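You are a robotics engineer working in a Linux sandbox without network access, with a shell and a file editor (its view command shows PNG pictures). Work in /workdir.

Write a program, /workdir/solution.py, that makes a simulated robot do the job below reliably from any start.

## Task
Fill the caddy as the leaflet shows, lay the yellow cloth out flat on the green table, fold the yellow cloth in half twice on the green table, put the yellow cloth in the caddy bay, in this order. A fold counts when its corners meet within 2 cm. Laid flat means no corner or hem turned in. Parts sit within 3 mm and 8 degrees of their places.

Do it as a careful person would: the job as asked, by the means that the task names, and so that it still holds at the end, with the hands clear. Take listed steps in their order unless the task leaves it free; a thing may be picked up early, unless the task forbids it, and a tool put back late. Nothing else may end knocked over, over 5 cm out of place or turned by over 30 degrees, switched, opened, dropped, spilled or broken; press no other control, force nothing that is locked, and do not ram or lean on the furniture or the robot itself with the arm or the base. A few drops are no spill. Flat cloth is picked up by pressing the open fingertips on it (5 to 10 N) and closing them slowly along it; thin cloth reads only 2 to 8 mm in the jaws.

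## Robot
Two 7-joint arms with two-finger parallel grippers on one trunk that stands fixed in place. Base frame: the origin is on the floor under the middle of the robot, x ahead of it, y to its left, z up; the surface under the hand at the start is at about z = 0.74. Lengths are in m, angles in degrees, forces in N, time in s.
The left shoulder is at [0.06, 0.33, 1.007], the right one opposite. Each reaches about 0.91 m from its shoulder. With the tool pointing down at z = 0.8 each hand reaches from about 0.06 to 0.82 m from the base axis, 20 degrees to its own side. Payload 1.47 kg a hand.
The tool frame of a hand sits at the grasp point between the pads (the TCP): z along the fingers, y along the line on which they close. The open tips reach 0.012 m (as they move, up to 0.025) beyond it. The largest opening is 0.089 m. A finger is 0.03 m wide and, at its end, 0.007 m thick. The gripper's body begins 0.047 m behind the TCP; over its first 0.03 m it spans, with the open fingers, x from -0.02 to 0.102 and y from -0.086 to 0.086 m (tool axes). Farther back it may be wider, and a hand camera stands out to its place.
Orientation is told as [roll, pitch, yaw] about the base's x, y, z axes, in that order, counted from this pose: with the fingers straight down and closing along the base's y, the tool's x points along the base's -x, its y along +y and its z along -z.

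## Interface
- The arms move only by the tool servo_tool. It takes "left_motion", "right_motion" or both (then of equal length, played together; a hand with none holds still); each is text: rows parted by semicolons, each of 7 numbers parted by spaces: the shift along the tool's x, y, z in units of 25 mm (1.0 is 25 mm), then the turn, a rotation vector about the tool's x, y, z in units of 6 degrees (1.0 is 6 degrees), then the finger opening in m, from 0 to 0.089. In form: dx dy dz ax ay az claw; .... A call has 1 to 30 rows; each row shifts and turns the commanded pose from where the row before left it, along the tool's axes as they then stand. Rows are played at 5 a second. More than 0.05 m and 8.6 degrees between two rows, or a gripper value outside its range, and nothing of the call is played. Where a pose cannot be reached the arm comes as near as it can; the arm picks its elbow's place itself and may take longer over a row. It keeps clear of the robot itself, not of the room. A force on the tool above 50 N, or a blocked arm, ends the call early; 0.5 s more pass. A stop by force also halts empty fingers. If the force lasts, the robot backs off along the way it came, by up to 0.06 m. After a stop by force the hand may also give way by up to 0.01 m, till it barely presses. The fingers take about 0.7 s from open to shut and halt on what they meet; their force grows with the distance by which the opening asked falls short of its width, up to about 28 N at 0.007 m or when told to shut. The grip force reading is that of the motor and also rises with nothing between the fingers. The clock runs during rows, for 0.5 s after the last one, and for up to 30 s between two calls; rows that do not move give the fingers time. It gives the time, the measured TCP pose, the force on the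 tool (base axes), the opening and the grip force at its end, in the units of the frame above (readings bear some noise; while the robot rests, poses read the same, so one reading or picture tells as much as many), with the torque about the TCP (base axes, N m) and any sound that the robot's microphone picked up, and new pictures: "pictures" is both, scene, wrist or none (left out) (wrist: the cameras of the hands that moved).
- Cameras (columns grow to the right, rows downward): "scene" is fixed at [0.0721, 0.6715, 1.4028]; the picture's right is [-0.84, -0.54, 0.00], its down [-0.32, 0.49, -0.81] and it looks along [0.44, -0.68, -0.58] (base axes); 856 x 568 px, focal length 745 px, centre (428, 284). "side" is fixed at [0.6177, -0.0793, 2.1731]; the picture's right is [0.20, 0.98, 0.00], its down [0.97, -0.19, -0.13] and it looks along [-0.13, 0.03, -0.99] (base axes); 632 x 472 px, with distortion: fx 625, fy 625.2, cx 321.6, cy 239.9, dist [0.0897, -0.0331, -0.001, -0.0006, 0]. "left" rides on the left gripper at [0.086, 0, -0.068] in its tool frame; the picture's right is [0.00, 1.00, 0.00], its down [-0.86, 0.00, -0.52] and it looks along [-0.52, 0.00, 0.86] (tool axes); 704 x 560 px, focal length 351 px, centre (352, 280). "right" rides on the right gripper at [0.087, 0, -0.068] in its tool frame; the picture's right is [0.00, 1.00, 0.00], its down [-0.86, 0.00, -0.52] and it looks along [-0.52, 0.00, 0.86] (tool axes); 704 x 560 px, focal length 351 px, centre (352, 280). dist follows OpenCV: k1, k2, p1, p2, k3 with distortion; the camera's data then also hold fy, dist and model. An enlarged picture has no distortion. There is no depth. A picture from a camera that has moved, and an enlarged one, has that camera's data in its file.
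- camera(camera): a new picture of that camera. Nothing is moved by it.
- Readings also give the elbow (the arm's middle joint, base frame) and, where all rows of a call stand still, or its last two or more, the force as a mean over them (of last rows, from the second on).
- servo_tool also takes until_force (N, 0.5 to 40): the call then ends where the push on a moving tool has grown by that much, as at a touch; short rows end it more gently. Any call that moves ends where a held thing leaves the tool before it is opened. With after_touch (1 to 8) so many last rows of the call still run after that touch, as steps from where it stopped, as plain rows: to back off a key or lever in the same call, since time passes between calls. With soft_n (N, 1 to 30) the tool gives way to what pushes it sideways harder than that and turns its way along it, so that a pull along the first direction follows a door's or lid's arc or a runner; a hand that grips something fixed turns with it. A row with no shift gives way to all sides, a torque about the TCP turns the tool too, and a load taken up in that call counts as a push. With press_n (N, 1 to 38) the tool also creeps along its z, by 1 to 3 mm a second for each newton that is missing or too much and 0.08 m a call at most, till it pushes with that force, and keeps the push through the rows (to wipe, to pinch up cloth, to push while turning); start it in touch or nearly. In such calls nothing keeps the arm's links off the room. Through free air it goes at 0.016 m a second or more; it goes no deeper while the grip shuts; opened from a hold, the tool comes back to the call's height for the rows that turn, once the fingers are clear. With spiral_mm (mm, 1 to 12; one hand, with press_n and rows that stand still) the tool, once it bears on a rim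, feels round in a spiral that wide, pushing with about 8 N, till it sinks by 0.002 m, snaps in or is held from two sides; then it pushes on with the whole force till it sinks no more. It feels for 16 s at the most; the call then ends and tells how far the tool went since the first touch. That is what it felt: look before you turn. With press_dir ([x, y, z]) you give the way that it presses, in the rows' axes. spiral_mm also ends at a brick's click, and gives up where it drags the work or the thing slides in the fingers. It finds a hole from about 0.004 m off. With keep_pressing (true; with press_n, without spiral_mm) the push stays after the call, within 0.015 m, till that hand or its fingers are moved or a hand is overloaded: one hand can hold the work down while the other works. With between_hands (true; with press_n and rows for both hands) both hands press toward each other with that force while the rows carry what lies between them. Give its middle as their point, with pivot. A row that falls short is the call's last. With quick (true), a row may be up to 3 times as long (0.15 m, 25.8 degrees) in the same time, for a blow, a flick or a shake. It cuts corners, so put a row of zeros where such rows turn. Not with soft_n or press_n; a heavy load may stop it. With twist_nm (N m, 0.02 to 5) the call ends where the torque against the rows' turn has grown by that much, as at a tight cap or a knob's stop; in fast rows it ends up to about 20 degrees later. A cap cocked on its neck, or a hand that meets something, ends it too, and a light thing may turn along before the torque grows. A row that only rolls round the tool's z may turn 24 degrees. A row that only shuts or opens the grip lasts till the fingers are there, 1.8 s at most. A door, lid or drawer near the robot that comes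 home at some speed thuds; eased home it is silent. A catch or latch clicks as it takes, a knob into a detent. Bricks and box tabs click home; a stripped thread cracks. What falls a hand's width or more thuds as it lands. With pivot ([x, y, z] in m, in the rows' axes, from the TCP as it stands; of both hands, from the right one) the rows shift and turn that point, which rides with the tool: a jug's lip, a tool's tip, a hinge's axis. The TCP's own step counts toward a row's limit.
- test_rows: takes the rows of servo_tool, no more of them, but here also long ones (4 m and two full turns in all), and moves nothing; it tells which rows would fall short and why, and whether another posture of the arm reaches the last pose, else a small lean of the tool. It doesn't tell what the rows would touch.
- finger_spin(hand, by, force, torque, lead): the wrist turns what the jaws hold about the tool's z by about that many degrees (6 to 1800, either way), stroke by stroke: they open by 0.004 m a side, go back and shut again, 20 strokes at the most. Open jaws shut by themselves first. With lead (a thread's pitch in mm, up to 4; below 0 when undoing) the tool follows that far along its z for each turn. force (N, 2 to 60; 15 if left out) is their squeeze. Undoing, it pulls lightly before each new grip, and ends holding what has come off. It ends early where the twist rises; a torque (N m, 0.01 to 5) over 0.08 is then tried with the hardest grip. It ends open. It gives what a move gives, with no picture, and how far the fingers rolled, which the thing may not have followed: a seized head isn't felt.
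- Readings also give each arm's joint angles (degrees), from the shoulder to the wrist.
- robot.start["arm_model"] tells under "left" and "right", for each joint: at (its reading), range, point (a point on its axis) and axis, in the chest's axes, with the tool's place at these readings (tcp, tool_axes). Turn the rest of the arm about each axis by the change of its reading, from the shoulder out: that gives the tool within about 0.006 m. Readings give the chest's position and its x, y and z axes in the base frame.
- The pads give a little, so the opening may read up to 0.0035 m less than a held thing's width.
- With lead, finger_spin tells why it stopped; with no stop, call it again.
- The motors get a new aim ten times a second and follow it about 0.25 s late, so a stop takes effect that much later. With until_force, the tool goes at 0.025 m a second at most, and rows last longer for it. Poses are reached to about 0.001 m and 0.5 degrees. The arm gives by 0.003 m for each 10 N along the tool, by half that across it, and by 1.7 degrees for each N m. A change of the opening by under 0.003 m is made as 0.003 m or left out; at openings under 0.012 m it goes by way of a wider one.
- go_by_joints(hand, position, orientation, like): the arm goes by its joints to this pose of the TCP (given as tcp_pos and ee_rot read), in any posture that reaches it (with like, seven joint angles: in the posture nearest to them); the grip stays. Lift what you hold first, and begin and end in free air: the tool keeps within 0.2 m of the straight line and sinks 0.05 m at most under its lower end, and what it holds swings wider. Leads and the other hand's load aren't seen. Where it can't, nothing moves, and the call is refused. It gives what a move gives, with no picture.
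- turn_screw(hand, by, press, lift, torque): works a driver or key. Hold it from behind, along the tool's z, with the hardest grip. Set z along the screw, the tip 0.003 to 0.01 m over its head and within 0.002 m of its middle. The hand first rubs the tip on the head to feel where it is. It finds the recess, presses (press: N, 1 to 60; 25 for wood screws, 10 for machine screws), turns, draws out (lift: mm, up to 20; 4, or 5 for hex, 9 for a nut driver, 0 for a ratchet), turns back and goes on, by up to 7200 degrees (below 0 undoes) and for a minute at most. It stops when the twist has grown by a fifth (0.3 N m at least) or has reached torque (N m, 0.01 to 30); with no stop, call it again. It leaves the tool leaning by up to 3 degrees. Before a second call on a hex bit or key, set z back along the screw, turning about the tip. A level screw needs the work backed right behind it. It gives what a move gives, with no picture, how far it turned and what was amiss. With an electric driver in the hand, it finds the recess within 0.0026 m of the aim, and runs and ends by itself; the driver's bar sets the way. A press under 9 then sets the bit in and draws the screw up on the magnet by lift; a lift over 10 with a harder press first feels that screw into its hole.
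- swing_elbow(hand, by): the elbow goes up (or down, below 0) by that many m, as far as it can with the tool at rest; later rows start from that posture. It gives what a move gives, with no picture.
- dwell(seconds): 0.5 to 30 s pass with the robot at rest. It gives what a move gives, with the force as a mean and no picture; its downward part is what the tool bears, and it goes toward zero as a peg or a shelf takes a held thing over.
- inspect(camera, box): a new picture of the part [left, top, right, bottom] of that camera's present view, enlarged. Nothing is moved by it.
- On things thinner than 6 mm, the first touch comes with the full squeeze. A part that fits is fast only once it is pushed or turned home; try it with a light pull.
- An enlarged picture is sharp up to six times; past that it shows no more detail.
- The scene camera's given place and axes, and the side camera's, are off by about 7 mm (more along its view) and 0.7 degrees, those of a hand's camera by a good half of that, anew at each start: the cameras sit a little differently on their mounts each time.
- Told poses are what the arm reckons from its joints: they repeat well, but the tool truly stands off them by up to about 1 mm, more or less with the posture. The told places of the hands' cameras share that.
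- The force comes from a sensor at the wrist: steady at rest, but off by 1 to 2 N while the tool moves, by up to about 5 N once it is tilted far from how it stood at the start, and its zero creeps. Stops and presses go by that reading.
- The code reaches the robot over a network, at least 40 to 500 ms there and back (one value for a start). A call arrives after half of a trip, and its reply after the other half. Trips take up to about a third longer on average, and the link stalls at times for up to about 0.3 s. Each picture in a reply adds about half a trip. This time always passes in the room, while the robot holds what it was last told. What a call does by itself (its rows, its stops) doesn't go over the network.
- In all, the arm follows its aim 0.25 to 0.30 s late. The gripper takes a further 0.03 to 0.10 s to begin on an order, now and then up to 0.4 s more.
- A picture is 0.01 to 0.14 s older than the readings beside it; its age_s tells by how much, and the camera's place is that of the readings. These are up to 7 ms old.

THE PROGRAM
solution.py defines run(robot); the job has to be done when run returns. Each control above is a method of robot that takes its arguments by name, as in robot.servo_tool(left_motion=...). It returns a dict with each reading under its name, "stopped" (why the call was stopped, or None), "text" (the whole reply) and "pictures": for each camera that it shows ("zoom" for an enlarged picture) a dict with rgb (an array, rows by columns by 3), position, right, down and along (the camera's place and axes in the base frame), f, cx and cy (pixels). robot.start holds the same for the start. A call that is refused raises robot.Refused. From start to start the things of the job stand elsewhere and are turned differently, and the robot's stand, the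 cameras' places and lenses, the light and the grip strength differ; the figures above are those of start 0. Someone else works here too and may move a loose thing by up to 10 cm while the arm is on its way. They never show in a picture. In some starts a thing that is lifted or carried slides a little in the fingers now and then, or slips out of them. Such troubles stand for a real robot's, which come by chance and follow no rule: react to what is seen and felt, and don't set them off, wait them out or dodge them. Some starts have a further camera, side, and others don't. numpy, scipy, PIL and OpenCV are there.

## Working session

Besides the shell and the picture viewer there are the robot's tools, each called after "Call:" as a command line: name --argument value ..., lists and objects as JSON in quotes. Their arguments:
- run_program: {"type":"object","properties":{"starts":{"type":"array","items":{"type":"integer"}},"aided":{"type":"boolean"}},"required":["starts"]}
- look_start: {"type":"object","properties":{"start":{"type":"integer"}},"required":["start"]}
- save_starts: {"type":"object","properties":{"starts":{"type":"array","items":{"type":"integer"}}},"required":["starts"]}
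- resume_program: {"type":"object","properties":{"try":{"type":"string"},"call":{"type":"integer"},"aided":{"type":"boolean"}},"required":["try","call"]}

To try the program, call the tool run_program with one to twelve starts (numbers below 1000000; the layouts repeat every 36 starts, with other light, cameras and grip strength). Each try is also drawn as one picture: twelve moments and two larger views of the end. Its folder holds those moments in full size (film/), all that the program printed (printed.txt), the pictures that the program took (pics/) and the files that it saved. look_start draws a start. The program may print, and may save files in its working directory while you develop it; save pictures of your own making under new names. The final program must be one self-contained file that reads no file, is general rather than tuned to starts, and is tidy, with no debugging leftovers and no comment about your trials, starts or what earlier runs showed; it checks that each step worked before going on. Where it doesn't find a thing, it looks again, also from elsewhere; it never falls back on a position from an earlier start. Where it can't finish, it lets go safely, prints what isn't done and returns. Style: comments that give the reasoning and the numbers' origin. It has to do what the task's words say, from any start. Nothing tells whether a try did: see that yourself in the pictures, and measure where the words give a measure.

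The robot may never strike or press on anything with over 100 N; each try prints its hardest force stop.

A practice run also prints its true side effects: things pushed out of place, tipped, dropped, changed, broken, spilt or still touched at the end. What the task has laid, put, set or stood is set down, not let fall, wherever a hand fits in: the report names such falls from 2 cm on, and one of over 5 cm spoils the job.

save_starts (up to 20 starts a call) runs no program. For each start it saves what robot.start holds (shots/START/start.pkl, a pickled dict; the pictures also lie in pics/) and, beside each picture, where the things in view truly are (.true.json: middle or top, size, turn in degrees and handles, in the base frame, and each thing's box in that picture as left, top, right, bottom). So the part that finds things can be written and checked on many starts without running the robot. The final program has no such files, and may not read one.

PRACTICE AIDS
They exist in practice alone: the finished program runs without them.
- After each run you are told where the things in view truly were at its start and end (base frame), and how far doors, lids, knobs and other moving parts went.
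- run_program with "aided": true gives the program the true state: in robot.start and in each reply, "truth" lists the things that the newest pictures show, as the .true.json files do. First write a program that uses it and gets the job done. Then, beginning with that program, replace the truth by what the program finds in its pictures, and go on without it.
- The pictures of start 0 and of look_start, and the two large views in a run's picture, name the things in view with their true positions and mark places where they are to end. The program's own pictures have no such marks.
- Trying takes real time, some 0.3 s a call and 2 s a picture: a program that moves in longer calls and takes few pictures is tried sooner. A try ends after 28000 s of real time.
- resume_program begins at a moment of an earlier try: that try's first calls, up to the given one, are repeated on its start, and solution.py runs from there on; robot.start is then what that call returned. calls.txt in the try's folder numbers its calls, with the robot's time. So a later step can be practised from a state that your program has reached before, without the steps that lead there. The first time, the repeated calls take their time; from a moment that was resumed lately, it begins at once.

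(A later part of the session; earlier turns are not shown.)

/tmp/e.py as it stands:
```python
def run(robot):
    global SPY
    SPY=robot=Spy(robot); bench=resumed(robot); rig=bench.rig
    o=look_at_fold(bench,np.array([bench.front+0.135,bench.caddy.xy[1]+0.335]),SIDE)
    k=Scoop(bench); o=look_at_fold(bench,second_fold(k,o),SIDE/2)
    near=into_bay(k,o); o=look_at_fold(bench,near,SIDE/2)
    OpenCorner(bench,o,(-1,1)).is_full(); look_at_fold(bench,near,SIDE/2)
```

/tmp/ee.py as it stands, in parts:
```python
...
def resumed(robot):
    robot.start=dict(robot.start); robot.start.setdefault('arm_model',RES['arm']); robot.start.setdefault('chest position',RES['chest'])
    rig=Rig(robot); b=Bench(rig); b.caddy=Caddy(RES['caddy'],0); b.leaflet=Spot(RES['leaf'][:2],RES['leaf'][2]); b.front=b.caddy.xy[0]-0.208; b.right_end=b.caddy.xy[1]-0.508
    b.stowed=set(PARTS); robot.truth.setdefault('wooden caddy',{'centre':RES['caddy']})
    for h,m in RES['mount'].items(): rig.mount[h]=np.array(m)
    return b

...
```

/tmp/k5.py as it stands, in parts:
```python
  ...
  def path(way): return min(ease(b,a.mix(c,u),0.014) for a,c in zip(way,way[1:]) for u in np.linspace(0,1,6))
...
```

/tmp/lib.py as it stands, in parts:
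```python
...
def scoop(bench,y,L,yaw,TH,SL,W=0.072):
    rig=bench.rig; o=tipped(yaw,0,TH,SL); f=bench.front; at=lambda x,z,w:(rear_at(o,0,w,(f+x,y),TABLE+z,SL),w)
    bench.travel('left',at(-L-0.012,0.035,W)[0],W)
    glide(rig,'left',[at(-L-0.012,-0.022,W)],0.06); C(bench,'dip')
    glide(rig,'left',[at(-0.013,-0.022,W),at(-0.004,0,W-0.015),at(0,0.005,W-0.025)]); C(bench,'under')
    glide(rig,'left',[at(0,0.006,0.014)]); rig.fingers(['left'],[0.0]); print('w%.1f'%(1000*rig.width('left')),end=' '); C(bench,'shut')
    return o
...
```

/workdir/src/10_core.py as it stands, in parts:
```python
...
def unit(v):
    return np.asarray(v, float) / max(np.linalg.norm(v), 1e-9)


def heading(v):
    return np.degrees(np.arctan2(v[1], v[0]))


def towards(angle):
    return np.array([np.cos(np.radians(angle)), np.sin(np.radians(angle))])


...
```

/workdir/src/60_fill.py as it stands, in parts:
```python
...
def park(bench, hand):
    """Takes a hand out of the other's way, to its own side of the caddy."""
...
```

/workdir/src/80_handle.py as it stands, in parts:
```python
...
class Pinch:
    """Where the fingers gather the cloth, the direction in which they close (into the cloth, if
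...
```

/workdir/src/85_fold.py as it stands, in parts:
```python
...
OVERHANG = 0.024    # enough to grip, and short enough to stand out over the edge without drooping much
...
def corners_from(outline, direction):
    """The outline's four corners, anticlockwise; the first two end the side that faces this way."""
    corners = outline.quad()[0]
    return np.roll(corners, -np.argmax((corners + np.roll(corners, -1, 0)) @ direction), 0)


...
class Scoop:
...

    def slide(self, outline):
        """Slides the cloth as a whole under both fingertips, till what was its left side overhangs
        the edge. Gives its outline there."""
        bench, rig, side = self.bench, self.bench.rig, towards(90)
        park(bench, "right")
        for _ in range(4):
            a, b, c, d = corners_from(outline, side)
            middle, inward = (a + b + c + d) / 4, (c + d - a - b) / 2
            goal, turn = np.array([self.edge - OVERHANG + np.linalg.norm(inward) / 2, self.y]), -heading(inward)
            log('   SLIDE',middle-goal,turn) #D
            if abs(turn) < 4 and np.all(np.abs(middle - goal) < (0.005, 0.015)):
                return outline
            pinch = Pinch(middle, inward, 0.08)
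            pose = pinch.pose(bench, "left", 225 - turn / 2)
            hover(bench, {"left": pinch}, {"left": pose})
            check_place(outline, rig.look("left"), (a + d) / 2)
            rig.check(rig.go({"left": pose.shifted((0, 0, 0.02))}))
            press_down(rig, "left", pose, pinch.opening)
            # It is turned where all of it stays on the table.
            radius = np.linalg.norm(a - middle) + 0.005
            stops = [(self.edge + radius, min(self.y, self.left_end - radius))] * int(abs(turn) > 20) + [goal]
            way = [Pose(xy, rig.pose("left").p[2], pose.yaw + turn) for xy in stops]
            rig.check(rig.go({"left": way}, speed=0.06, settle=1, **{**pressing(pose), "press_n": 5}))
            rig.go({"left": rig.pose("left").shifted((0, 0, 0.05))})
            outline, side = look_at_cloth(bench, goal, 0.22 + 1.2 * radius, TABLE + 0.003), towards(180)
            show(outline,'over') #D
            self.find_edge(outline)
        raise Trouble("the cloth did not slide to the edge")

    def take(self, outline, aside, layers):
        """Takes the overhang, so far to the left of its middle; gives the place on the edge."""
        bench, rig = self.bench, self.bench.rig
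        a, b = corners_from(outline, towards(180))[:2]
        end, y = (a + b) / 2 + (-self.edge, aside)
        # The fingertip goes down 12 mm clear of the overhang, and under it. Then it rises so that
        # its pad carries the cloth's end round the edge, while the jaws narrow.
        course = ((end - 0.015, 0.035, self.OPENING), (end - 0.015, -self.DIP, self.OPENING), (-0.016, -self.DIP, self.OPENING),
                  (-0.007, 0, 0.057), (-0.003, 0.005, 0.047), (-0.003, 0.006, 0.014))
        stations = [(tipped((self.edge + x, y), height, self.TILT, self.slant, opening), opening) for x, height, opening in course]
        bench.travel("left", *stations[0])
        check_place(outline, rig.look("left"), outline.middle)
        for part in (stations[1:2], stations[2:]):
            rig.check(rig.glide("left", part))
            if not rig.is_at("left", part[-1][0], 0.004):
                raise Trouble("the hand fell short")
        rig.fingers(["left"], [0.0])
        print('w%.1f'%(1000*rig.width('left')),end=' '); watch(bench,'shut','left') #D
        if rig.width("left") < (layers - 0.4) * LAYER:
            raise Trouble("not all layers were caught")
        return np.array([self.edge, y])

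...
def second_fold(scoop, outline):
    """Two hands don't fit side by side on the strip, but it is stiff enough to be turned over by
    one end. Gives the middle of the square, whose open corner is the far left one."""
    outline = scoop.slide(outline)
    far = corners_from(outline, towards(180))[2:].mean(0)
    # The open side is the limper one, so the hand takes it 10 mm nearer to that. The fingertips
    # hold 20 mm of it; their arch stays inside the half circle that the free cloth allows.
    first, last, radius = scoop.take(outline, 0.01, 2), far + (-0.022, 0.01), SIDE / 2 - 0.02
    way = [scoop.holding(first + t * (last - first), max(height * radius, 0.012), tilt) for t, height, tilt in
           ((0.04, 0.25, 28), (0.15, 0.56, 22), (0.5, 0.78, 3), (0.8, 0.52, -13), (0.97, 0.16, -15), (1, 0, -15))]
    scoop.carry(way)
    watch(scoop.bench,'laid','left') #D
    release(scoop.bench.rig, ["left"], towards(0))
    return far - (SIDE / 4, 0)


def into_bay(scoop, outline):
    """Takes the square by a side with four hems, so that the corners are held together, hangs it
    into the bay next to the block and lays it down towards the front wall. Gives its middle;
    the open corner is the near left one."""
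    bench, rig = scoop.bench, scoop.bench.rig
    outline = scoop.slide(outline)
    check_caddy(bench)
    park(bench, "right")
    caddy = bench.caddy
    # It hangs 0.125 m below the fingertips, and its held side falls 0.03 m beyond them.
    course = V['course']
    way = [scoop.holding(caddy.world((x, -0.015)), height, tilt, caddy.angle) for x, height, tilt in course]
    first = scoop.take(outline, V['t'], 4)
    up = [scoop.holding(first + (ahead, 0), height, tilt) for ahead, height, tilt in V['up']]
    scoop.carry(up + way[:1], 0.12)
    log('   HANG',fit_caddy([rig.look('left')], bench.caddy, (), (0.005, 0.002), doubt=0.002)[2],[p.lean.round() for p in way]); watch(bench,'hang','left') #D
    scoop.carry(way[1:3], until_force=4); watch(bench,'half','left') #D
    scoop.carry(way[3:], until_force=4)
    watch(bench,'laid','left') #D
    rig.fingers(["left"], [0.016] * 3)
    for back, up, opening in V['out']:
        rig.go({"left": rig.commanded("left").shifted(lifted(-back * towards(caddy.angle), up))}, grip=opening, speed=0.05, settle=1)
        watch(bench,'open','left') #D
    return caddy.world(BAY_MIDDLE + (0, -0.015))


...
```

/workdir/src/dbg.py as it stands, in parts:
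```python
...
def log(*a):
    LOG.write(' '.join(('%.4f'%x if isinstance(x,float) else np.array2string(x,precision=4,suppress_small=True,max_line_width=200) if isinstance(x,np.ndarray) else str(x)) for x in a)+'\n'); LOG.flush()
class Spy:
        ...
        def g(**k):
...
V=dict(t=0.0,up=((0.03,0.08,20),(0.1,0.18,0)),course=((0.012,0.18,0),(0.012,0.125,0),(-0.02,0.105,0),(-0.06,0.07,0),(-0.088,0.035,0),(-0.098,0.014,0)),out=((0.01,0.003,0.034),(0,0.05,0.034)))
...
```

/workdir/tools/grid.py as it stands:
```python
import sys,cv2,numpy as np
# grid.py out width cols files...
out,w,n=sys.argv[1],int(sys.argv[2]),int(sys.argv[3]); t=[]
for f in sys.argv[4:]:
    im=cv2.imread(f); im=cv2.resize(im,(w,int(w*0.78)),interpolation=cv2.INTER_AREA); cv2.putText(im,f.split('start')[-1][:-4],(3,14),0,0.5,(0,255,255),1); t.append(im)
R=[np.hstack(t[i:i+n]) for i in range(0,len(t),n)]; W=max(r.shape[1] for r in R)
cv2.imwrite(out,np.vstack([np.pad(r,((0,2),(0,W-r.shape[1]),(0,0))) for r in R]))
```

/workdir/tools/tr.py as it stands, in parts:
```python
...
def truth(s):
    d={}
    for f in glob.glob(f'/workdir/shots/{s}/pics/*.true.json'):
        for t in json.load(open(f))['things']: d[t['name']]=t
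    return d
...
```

```bash
cd /workdir && cut -c1-200 runs/040_start14/log.txt | grep -v "go_by\|camera"; cd runs/040_start14; python3 ../../tools/grid.py /tmp/g.png 380 5 d0*.jpg
```

```text
  #2 223.9 servo_  l n2 p[0.4824, 0.3256, 1.0584] r[0.0, 0.1, 179.9] F[-0.7, 0.2, 0.2] w0.0888 g0 j7=1 e[0.06 0.33 1.3 ]
STATE F1 0.0431 0.0019 True [0.2955 0.1481 0.2933 0.1446] 3d [0.0036 0.0065] 2d [0.0036 0.0041] [[0.539, 0.481, 0.746], [0.54, 0.477, 0.741], [0.539, 0.181, 0.742], [0.542, 0.183, 0.742]]
   SLIDE [ 0.021 -0.235] 89.5186
  #4 225.4 servo_  l n1 p[0.482, 0.3245, 1.0586] r[0.0, 0.1, 179.9] F[-0.4, -0.2, -0.2] w0.0799 g0 j7=1 e[0.06 0.33 1.3 ]
  #7 228.1 servo_  l n1 p[0.4661, 0.3302, 0.775] r[0.1, 0.1, -179.6] F[-0.3, 0.1, 0.2] w0.0799 g0 j7=-1 e[0.16 0.33 1.29]
  #8 229.7 servo_ until_force=5 l n4 p[0.4668, 0.3301, 0.7579] r[0.1, 0.1, -179.6] F[-0.6, 0.0, 1.6] w0.0799 g1 j7=0 e[0.18 0.33 1.28] STOP stopped in row 4 (left hand): the force on the tool changed 
  #9 230.9 servo_ press_n=7 press_dir=[0.0, 0.0, 1.0] l n3 p[0.467, 0.33, 0.7572] r[0.1, 0.2, -179.6] F[-2.2, 0.0, 6.3] w0.0808 g2 j7=0 e[0.18 0.33 1.28]
  #10 236.5 servo_ press_n=5 press_dir=[0.0, 0.0, 1.0] l n25 p[0.446, 0.5652, 0.7573] r[0.3, 0.0, -90.1] F[1.2, -0.4, 5.0] w0.0808 g2 j7=47 e[0.2  0.37 1.26]
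  #11 237.4 servo_  l n2 p[0.4438, 0.5641, 0.8038] r[-0.1, -0.1, -90.2] F[-0.5, 0.3, 0.0] w0.0799 g0 j7=52 e[0.17 0.36 1.28]
  #13 241.0 servo_  l n2 p[0.4759, 0.5648, 1.0776] r[0.0, 0.1, -179.9] F[-0.4, 0.1, 0.0] w0.0888 g0 j7=-29 e[0.1  0.36 1.3 ]
   EDGE -0.0030 147
   SLIDE [ 0.0125 -0.0009] 0.5758
  #15 242.3 servo_  l n1 p[0.4759, 0.5648, 1.0776] r[0.0, 0.1, -179.9] F[-0.6, 0.1, -0.1] w0.0799 g0 j7=-29 e[0.1  0.36 1.3 ]
  #18 245.9 servo_  l n1 p[0.4508, 0.564, 0.7746] r[-0.2, -0.1, -90.7] F[-0.6, 0.1, -0.1] w0.0799 g0 j7=57 e[0.18 0.4  1.27]
  #19 247.6 servo_ until_force=5 l n4 p[0.4511, 0.5643, 0.7582] r[-0.1, -0.1, -90.7] F[-0.3, 0.1, 1.3] w0.0799 g1 j7=57 e[0.19 0.4  1.27] STOP stopped in row 4 (left hand): the force on the tool chang
  #20 248.7 servo_ press_n=7 press_dir=[0.0, 0.0, 1.0] l n3 p[0.4516, 0.5643, 0.7573] r[0.0, 0.0, -90.7] F[-0.8, -0.7, 7.0] w0.0808 g2 j7=57 e[0.19 0.4  1.27]
  #21 249.9 servo_ press_n=5 press_dir=[0.0, 0.0, 1.0] l n3 p[0.4398, 0.5649, 0.7572] r[0.3, 0.2, -90.2] F[1.0, -0.2, 4.7] w0.0808 g2 j7=57 e[0.18 0.4  1.27]
  #22 251.1 servo_  l n2 p[0.4378, 0.5647, 0.8046] r[-0.1, 0.0, -89.7] F[-0.9, -0.2, -0.3] w0.0799 g0 j7=58 e[0.15 0.38 1.29]
  #24 254.8 servo_  l n2 p[0.47, 0.565, 1.0807] r[0.0, -0.1, 179.9] F[-0.4, 0.2, 0.1] w0.0888 g0 j7=-30 e[0.1  0.35 1.3 ]
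   EDGE -0.0028 147
   SLIDE [0.0226 0.    ] -0.1022
  #26 256.4 servo_  l n1 p[0.47, 0.565, 1.0807] r[0.0, -0.1, 179.9] F[-0.5, 0.1, 0.0] w0.0799 g0 j7=-30 e[0.1  0.35 1.3 ]
  #29 259.9 servo_  l n1 p[0.4509, 0.5647, 0.775] r[-0.1, 0.0, -89.8] F[-0.6, -0.1, 0.3] w0.0799 g0 j7=59 e[0.18 0.4  1.27]
  #30 261.6 servo_ until_force=5 l n4 p[0.4516, 0.5653, 0.7581] r[-0.1, 0.0, -89.8] F[-0.6, 0.0, 1.1] w0.0799 g0 j7=59 e[0.19 0.4  1.27] STOP stopped in row 4 (left hand): the force on the tool change
  #31 262.7 servo_ press_n=7 press_dir=[0.0, 0.0, 1.0] l n3 p[0.4515, 0.5654, 0.7574] r[0.0, 0.1, -89.8] F[-1.0, -0.8, 7.4] w0.0808 g2 j7=59 e[0.19 0.4  1.27]
  #32 263.9 servo_ press_n=5 press_dir=[0.0, 0.0, 1.0] l n3 p[0.4298, 0.5649, 0.7574] r[0.3, 0.1, -89.9] F[0.9, -0.7, 5.1] w0.0808 g2 j7=57 e[0.18 0.4  1.27]
  #33 264.9 servo_  l n2 p[0.4265, 0.5648, 0.8044] r[0.1, 0.0, -89.9] F[-0.7, 0.0, -0.6] w0.0799 g0 j7=57 e[0.14 0.38 1.29]
  #35 268.5 servo_  l n2 p[0.4549, 0.5649, 1.0647] r[0.2, 0.1, 179.9] F[-0.3, 0.2, -0.1] w0.0888 g0 j7=-31 e[0.09 0.35 1.3 ]
   EDGE -0.0030 147
   SLIDE [ 0.0241 -0.    ] 0.0115
  #37 269.7 servo_  l n1 p[0.4549, 0.5649, 1.0647] r[0.2, 0.1, 179.9] F[-0.4, -0.1, -0.1] w0.0799 g0 j7=-31 e[0.09 0.35 1.3 ]
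  #40 273.3 servo_  l n1 p[0.4411, 0.5649, 0.7752] r[-0.1, 0.0, -90.1] F[0.3, -0.3, -0.3] w0.0799 g0 j7=57 e[0.17 0.39 1.27]
  #41 274.9 servo_ until_force=5 l n4 p[0.4415, 0.5652, 0.7579] r[-0.1, 0.1, -90.1] F[-0.9, -0.3, 1.5] w0.0799 g0 j7=58 e[0.18 0.4  1.27] STOP stopped in row 4 (left hand): the force on the tool chang
  #42 276.1 servo_ press_n=7 press_dir=[0.0, 0.0, 1.0] l n3 p[0.4417, 0.5653, 0.7574] r[0.0, 0.1, -90.1] F[-0.6, -0.5, 5.9] w0.0804 g1 j7=58 e[0.18 0.4  1.27]
  #43 277.5 servo_ press_n=5 press_dir=[0.0, 0.0, 1.0] l n4 p[0.4182, 0.5648, 0.7575] r[0.3, 0.2, -90.1] F[1.2, -0.2, 4.9] w0.0804 g2 j7=56 e[0.17 0.4  1.27]
  #44 278.8 servo_  l n2 p[0.4161, 0.565, 0.805] r[-0.1, 0.1, -90.1] F[-0.5, 0.3, 0.3] w0.0799 g0 j7=56 e[0.14 0.38 1.29]
  #46 282.4 servo_  l n2 p[0.4413, 0.5651, 1.0549] r[0.2, 0.2, 179.9] F[-0.4, 0.1, 0.1] w0.0888 g0 j7=-32 e[0.08 0.34 1.3 ]
   EDGE -0.0025 148
```

View /tmp/g.png

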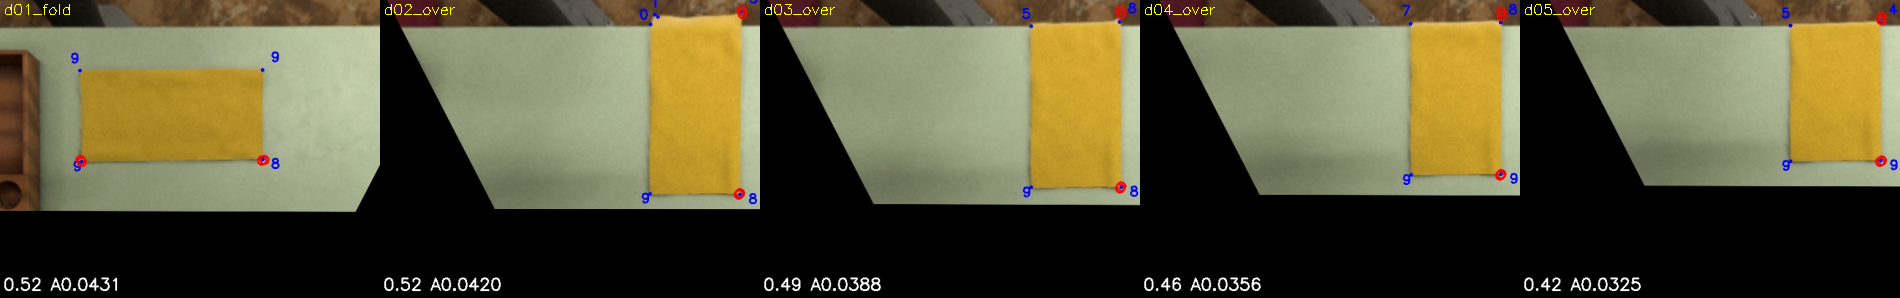

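```bash
cd /workdir && python3 - <<'E'
p='/workdir/src/85_fold.py'; s=open(p).read()
old=s[s.index('    def slide(self, outline):'):s.index('            pinch = Pinch(middle, inward, 0.08)')]
new='''    def slide(self, outline):
        """Slides the cloth as a whole under both fingertips, till what was its left side overhangs
        the edge. Gives its outline there and the middle of its near and far sides. The overhang
        droops out of sight, so it is reckoned from the far side."""
        bench, rig, side = self.bench, self.bench.rig, towards(90)
        length = np.linalg.norm((-1, -1, 1, 1) @ corners_from(outline, side)) / 2
        park(bench, "right")
        for _ in range(4):
            a, b, c, d = corners_from(outline, side)
            far, inward = (c + d) / 2, unit(c + d - a - b)
            middle, turn = far - length / 2 * inward, -heading(inward)
            goal = np.array([self.edge - OVERHANG + length / 2, self.y])
            log('   SLIDE',middle-goal,turn,length) #D
            if abs(turn) < 4 and np.all(np.abs(middle - goal) < (0.005, 0.015)):
                return outline, far - length * inward, far
'''
s=s.replace(old,new)
s=s.replace('''radius = np.linalg.norm(a - middle) + 0.005''','''radius = np.linalg.norm(c - middle) + 0.005''')
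old=s[s.index('    def take(self, outline, aside, layers):'):s.index('        # The fingertip goes down 12 mm')]
new='''    def take(self, outline, xy, layers):
        """Takes the overhang at this place of its end; gives the place on the edge."""
        bench, rig = self.bench, self.bench.rig
        end, y = xy - (self.edge, 0)
'''
s=s.replace(old,new)
s=s.replace('''    outline = scoop.slide(outline)
    far = corners_from(outline, towards(180))[2:].mean(0)
''','''    outline, near, far = scoop.slide(outline)
''').replace('scoop.take(outline, 0.01, 2)','scoop.take(outline, near + (0, 0.01), 2)')
s=s.replace('''    outline = scoop.slide(outline)
    check_caddy''','''    outline, near, _ = scoop.slide(outline)
    check_caddy''').replace("scoop.take(outline, V['t'], 4)","scoop.take(outline, near + (0, V['t']), 4)")
open(p,'w').write(s)
E
sed -i 's/b.front=b.caddy.xy\[0\]-0.208/b.front=b.caddy.xy[0]-0.21/' /tmp/res14.py tools/resume.py; python3 -c "
import sys; sys.path.insert(0,'tools')
from tr import *
print(truth(14)['green table'])"; cat /tmp/res14.py /tmp/e.py > /tmp/ee.py; tools/build.sh /tmp/ee.py
```

```text
{'name': 'green table', 'top': [0.67, 0.13, 0.74], 'size': [1.28, 0.68], 'yaw': -90.0}
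```

Call:
resume_program --try "035_start14" --call 143 --aided true

```text
start 14: the program crashed; ended at 325 s after 61 calls; force stops 0; side effects: shine cloth is still touched; picture: runs/041_start14/film.png
truly, at the start (base frame, m): black cream jar middle [0.661, -0.271, 0.765], turned -38.0 degrees; brown cream jar middle [0.631, -0.355, 0.765], turned -106.0 degrees; red cream jar middle [0.378, -0.352, 0.765], turned 23.0 degrees; round dauber middle [0.471, -0.246, 0.775], turned -168.0 degrees; small cleaner bottle middle [0.373, -0.243, 0.796], turned -170.0 degrees; proofing spray can middle [0.726, -0.138, 0.801], turned -99.0 degrees; suede rubber pack middle [0.566, -0.211, 0.77], turned 170.0 degrees; lace pack middle [0.468, -0.309, 0.776], turned -11.0 degrees; yellow cloth middle [0.538, 0.337, 0.759], its own corners [[0.616, 0.367, 0.744], [0.564, 0.304, 0.741], [0.577, 0.262, 0.744], [0.477, 0.453, 0.741]], 21% lying open; green table top [0.67, 0.13, 0.74], turned -90.0 degrees; caddy bay top [0.472, -0.01, 0.746], turned -90.0 degrees; wooden caddy middle [0.53, -0.01, 0.758], turned -90.0 degrees
truly, at the end (base frame, m): black cream jar middle [0.661, -0.271, 0.765], turned -38.0 degrees; brown cream jar middle [0.631, -0.355, 0.765], turned -106.0 degrees; red cream jar middle [0.378, -0.352, 0.765], turned 23.0 degrees; round dauber middle [0.471, -0.246, 0.775], turned -168.0 degrees; small cleaner bottle middle [0.373, -0.243, 0.796], turned -170.0 degrees; proofing spray can middle [0.726, -0.138, 0.801], turned -99.0 degrees; suede rubber pack middle [0.566, -0.211, 0.77], turned 170.0 degrees; lace pack middle [0.468, -0.309, 0.776], turned -11.0 degrees; yellow cloth middle [0.469, -0.021, 0.755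], its own corners [[0.427, 0.04, 0.79], [0.439, 0.036, 0.792], [0.393, 0.028, 0.75], [0.403, 0.023, 0.759]], 22% lying open; green table top [0.67, 0.13, 0.74], turned -90.0 degrees; caddy bay top [0.472, -0.01, 0.746], turned -90.0 degrees; wooden caddy middle [0.53, -0.01, 0.758], turned -90.0 degrees; leaflet middle [0.87, -0.028, 0.873], turned -90.0 degrees
F1 4/6 (4) w2.4 F2 17 (15) w10.4 Traceback (most recent call last):
  File "<frozen runpy>", line 203, in _run_module_as_main
  File "<frozen runpy>", line 88, in _run_code
  File "solution.py", line 2228, in run
    near=into_bay(k,o); o=look_at_fold(bench,near,SIDE/2)
  File "solution.py", line 2058, in into_bay
    scoop.carry(way[3:], until_force=4)
    ~~~~~~~~~~~^^^^^^^^^^^^^^^^^^^^^^^^
  File "solution.py", line 2022, in carry
    rig.check(rig.go({"left": way}, speed=speed, settle=1, **options))
    ~~~~~~~~~^^^^^^^^^^^^^^^^^^^^^^^^^^^^^^^^^^^^^^^^^^^^^^^^^^^^^^^^^
  File "solution.py", line 168, in check
    raise Trouble(stopped)
<run_path>.Trouble: stopped in row 9 (left hand): the force on the tool changed by as much as was asked; the commanded pose now lies on the row's line, as far along as the tool got
```

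```bash
cd /workdir && cut -c1-200 runs/041_start14/log.txt | grep -v "go_by\|camera" | tail -n +12; cd runs/041_start14; python3 ../../tools/grid.py /tmp/g.png 470 4 d0[2-9]*.jpg
```

```text
   SLIDE [ 0.0032 -0.0002] 0.3383 0.2944
  #15 242.3 servo_  l n1 p[0.4748, 0.5653, 1.0799] r[-0.1, 0.2, 179.8] F[-0.5, 0.2, -0.1] w0.0720 g0 j7=-30 e[0.1  0.36 1.3 ]
  #17 245.1 servo_  l n2 p[0.3063, 0.5802, 0.8109] r[30.8, -13.1, -97.9] F[-1.0, 0.0, 1.3] w0.0720 g0 j7=-18 e[0.08 0.37 1.3 ]
  #19 247.8 servo_  l n10 p[0.3063, 0.5801, 0.7538] r[30.8, -13.1, -97.9] F[-0.6, 0.0, 1.3] w0.0720 g0 j7=-31 e[0.11 0.41 1.29]
  #20 256.5 servo_  l n15 p[0.3102, 0.5827, 0.7732] r[30.8, -13.0, -97.4] F[-1.0, 0.1, 0.9] w0.0140 g0 j7=-26 e[0.1  0.4  1.29]
  #21 257.9 servo_  l n1 p[0.3101, 0.5827, 0.7733] r[30.8, -13.0, -97.4] F[-1.2, 0.0, 1.1] w0.0024 g28 j7=-26 e[0.1  0.4  1.29]
  C shut 294(294) [[0.301, 0.632, 0.751], [0.304, 0.634, 0.748], [0.595, 0.637, 0.742], [0.592, 0.639, 0.742]] w 0.0024
  #23 263.0 servo_  l n22 p[0.5767, 0.5802, 0.7785] r[-15.3, -14.3, -86.0] F[0.6, 0.4, 0.4] w0.0024 g28 j7=64 e[0.28 0.46 1.16]
  C laid 21(16) [[0.584, 0.635, 0.752], [0.579, 0.634, 0.755], [0.595, 0.637, 0.742], [0.593, 0.639, 0.742]] w 0.0024
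  #25 264.5 servo_  l n3 p[0.5767, 0.5803, 0.7786] r[-15.5, -14.7, -86.0] F[0.9, 0.3, 0.6] w0.0136 g0 j7=64 e[0.28 0.46 1.16]
  #26 265.7 servo_  l n3 p[0.5914, 0.5804, 0.7767] r[-15.5, -14.7, -86.0] F[0.4, 0.3, 0.5] w0.0396 g0 j7=64 e[0.29 0.46 1.14]
  #27 266.8 servo_  l n3 p[0.6164, 0.5803, 0.7767] r[-15.5, -14.7, -86.0] F[0.3, 0.2, 0.8] w0.0396 g0 j7=65 e[0.31 0.47 1.11]
  #28 268.2 servo_  l n4 p[0.6165, 0.5803, 0.8274] r[-15.5, -14.7, -86.0] F[0.5, 0.4, 0.7] w0.0545 g0 j7=66 e[0.3  0.46 1.12]
  #30 272.0 servo_  l n2 p[0.5215, 0.5635, 0.9807] r[0.2, 0.0, -179.9] F[-0.6, -0.3, 0.0] w0.0883 g0 j7=-27 e[0.15 0.37 1.29]
STATE F2 0.0218 0.0014 True [0.1479 0.1481 0.144  0.1494] 3d [0.017] 2d [0.015] [[0.584, 0.637, 0.744], [0.58, 0.637, 0.749], [0.595, 0.637, 0.741], [0.593, 0.639, 0.742]]
   SLIDE [ 0.1507 -0.0001] 89.8049 0.1459
  #32 273.2 servo_  l n1 p[0.5215, 0.5635, 0.9807] r[0.2, 0.0, -179.9] F[-0.3, 0.1, 0.1] w0.0797 g0 j7=-27 e[0.14 0.38 1.29]
  #35 275.5 servo_  l n1 p[0.5182, 0.5647, 0.7739] r[0.3, -0.1, -179.9] F[-0.5, -0.1, -0.2] w0.0797 g0 j7=-27 e[0.21 0.41 1.25]
  #36 277.2 servo_ until_force=5 l n4 p[0.5195, 0.5656, 0.76] r[0.1, 0.0, -179.9] F[-0.9, -0.3, 2.2] w0.0797 g1 j7=-27 e[0.22 0.41 1.24] STOP stopped in row 4 (left hand): the force on the tool change
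  #37 278.4 servo_ press_n=7 press_dir=[0.0, 0.0, 1.0] l n3 p[0.5194, 0.5653, 0.7593] r[0.0, 0.1, -179.9] F[-1.7, -0.1, 5.8] w0.0799 g2 j7=-27 e[0.22 0.41 1.24]
  #38 282.8 servo_ press_n=5 press_dir=[0.0, 0.0, 1.0] l n19 p[0.3692, 0.565, 0.7589] r[0.1, 0.0, -90.1] F[1.3, 0.2, 5.5] w0.0804 g2 j7=46 e[0.15 0.37 1.29]
  #39 283.8 servo_  l n2 p[0.3663, 0.5642, 0.8067] r[0.1, 0.0, -90.1] F[-0.2, 0.1, -0.4] w0.0797 g0 j7=52 e[0.11 0.36 1.3 ]
  #41 287.5 servo_  l n2 p[0.3789, 0.5648, 1.0093] r[0.0, 0.0, -179.9] F[-0.3, 0.0, 0.1] w0.0883 g0 j7=-36 e[0.04 0.32 1.3 ]
   EDGE -0.0008 145
   SLIDE [0.0023 0.0012] 0.9862 0.1459
  #44 291.6 servo_  r n2 p[0.4095, -0.0896, 0.9601] r[0.2, -0.1, -85.3] F[-0.1, -0.2, 0.0] w0.0552 g0 j7=-60 e[ 0.07 -0.32  1.3 ]
   CADDY [0.4803 4.4669] held [0. 0.] 0.1 0.0 17.0000
  #47 294.8 servo_  l n1 p[0.3789, 0.5648, 1.0093] r[0.0, 0.0, -179.9] F[-0.3, 0.1, 0.1] w0.0715 g0 j7=-36 e[0.04 0.32 1.3 ]
  #49 297.6 servo_  l n2 p[0.3053, 0.5718, 0.8106] r[31.0, -12.8, -97.8] F[-0.8, -0.2, 1.3] w0.0715 g0 j7=-18 e[0.08 0.36 1.3 ]
  #51 300.4 servo_  l n10 p[0.3054, 0.5717, 0.7534] r[31.0, -12.8, -97.8] F[-0.6, -0.2, 1.3] w0.0715 g0 j7=-32 e[0.11 0.41 1.29]
  #52 304.3 servo_  l n15 p[0.3099, 0.5738, 0.7741] r[30.9, -13.0, -97.7] F[-0.7, -0.1, 1.2] w0.0153 g6 j7=-26 e[0.1  0.39 1.3 ]
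  #53 305.8 servo_  l n1 p[0.31, 0.5738, 0.7741] r[30.9, -13.0, -97.7] F[-0.7, 0.1, 1.0] w0.0104 g27 j7=-26 e[0.1  0.39 1.3 ]
  C shut 55(27) [[0.297, 0.619, 0.756], [0.321, 0.624, 0.788], [0.298, 0.628, 0.738], [0.294, 0.627, 0.744]] w 0.0104
  #55 312.5 servo_  l n30 p[0.5129, 0.1221, 0.947] r[0.1, -14.8, -90.1] F[-0.4, 0.3, 0.4] w0.0060 g16 j7=102 e[0.13 0.32 1.3 ]
  #56 314.5 servo_  l n7 p[0.5417, -0.0137, 0.9465] r[0.1, -14.8, -90.1] F[0.0, 0.5, 0.3] w0.0060 g15 j7=126 e[0.22 0.31 1.26]
   HANG 10.0000 [array([  0., -15.]), array([  0., -15.]), array([  0., -15.]), array([  0., -15.]), array([  0., -15.]), array([  0., -15.])]
  C hang 64(51) [[0.545, 0.044, 0.943], [0.553, 0.039, 0.949], [0.503, 0.028, 0.91], [0.512, 0.029, 0.929]] w 0.0060
  #59 319.2 servo_ until_force=4 l n6 p[0.5096, -0.014, 0.8722] r[0.1, -14.8, -90.1] F[0.2, 0.2, 0.5] w0.0060 g16 j7=128 e[0.22 0.31 1.26]
  C half 67(54) [[0.513, 0.044, 0.869], [0.521, 0.038, 0.874], [0.469, 0.025, 0.834], [0.48, 0.028, 0.852]] w 0.0060
  #61 325.0 servo_ until_force=4 l n9 p[0.4321, -0.0148, 0.7848] r[0.2, -14.9, -90.1] F[0.3, 0.2, 2.9] w0.0064 g17 j7=132 e[0.22 0.29 1.26] STOP stopped in row 9 (left hand): the force on the tool cha
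```

View /tmp/g.png

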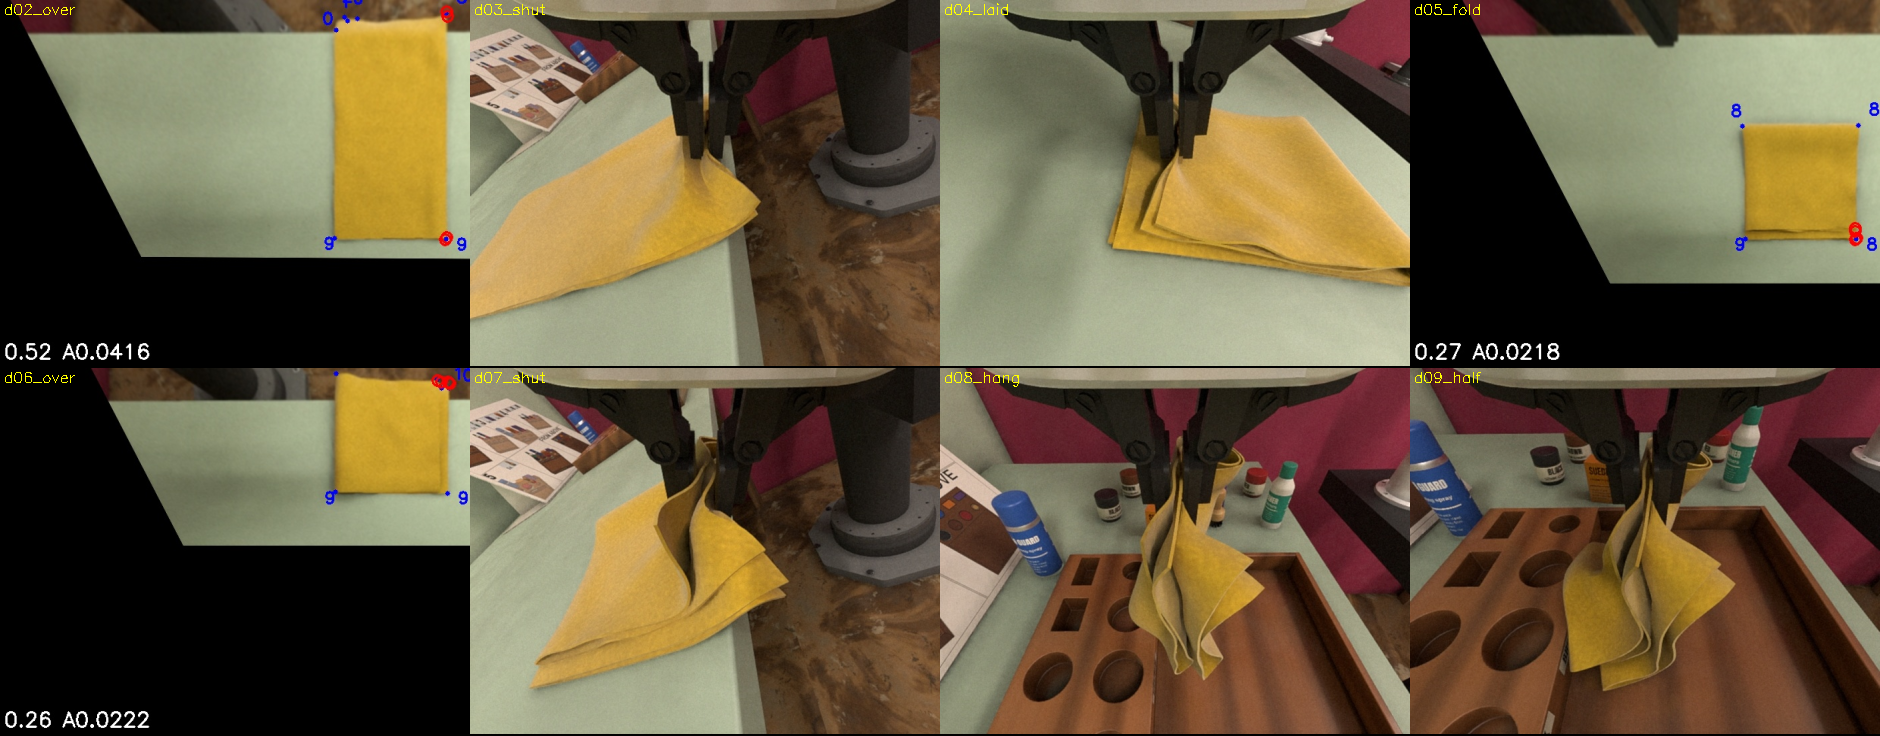

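```bash
cd /workdir && ls runs/041_start14/film; python3 - <<'E'
import cv2
im=cv2.imread('/workdir/runs/041_start14/film.png'); print(im.shape); h=im.shape[0]; cv2.imwrite('/tmp/g.png',im[int(h*0.55):])
E
```

```text
00_222s.png
01_237s.png
02_237s.png
03_257s.png
04_271s.png
05_271s.png
06_286s.png
07_286s.png
08_304s.png
09_325s.png
10_325s.png
11_325s.png
(1000, 1280, 3)
```

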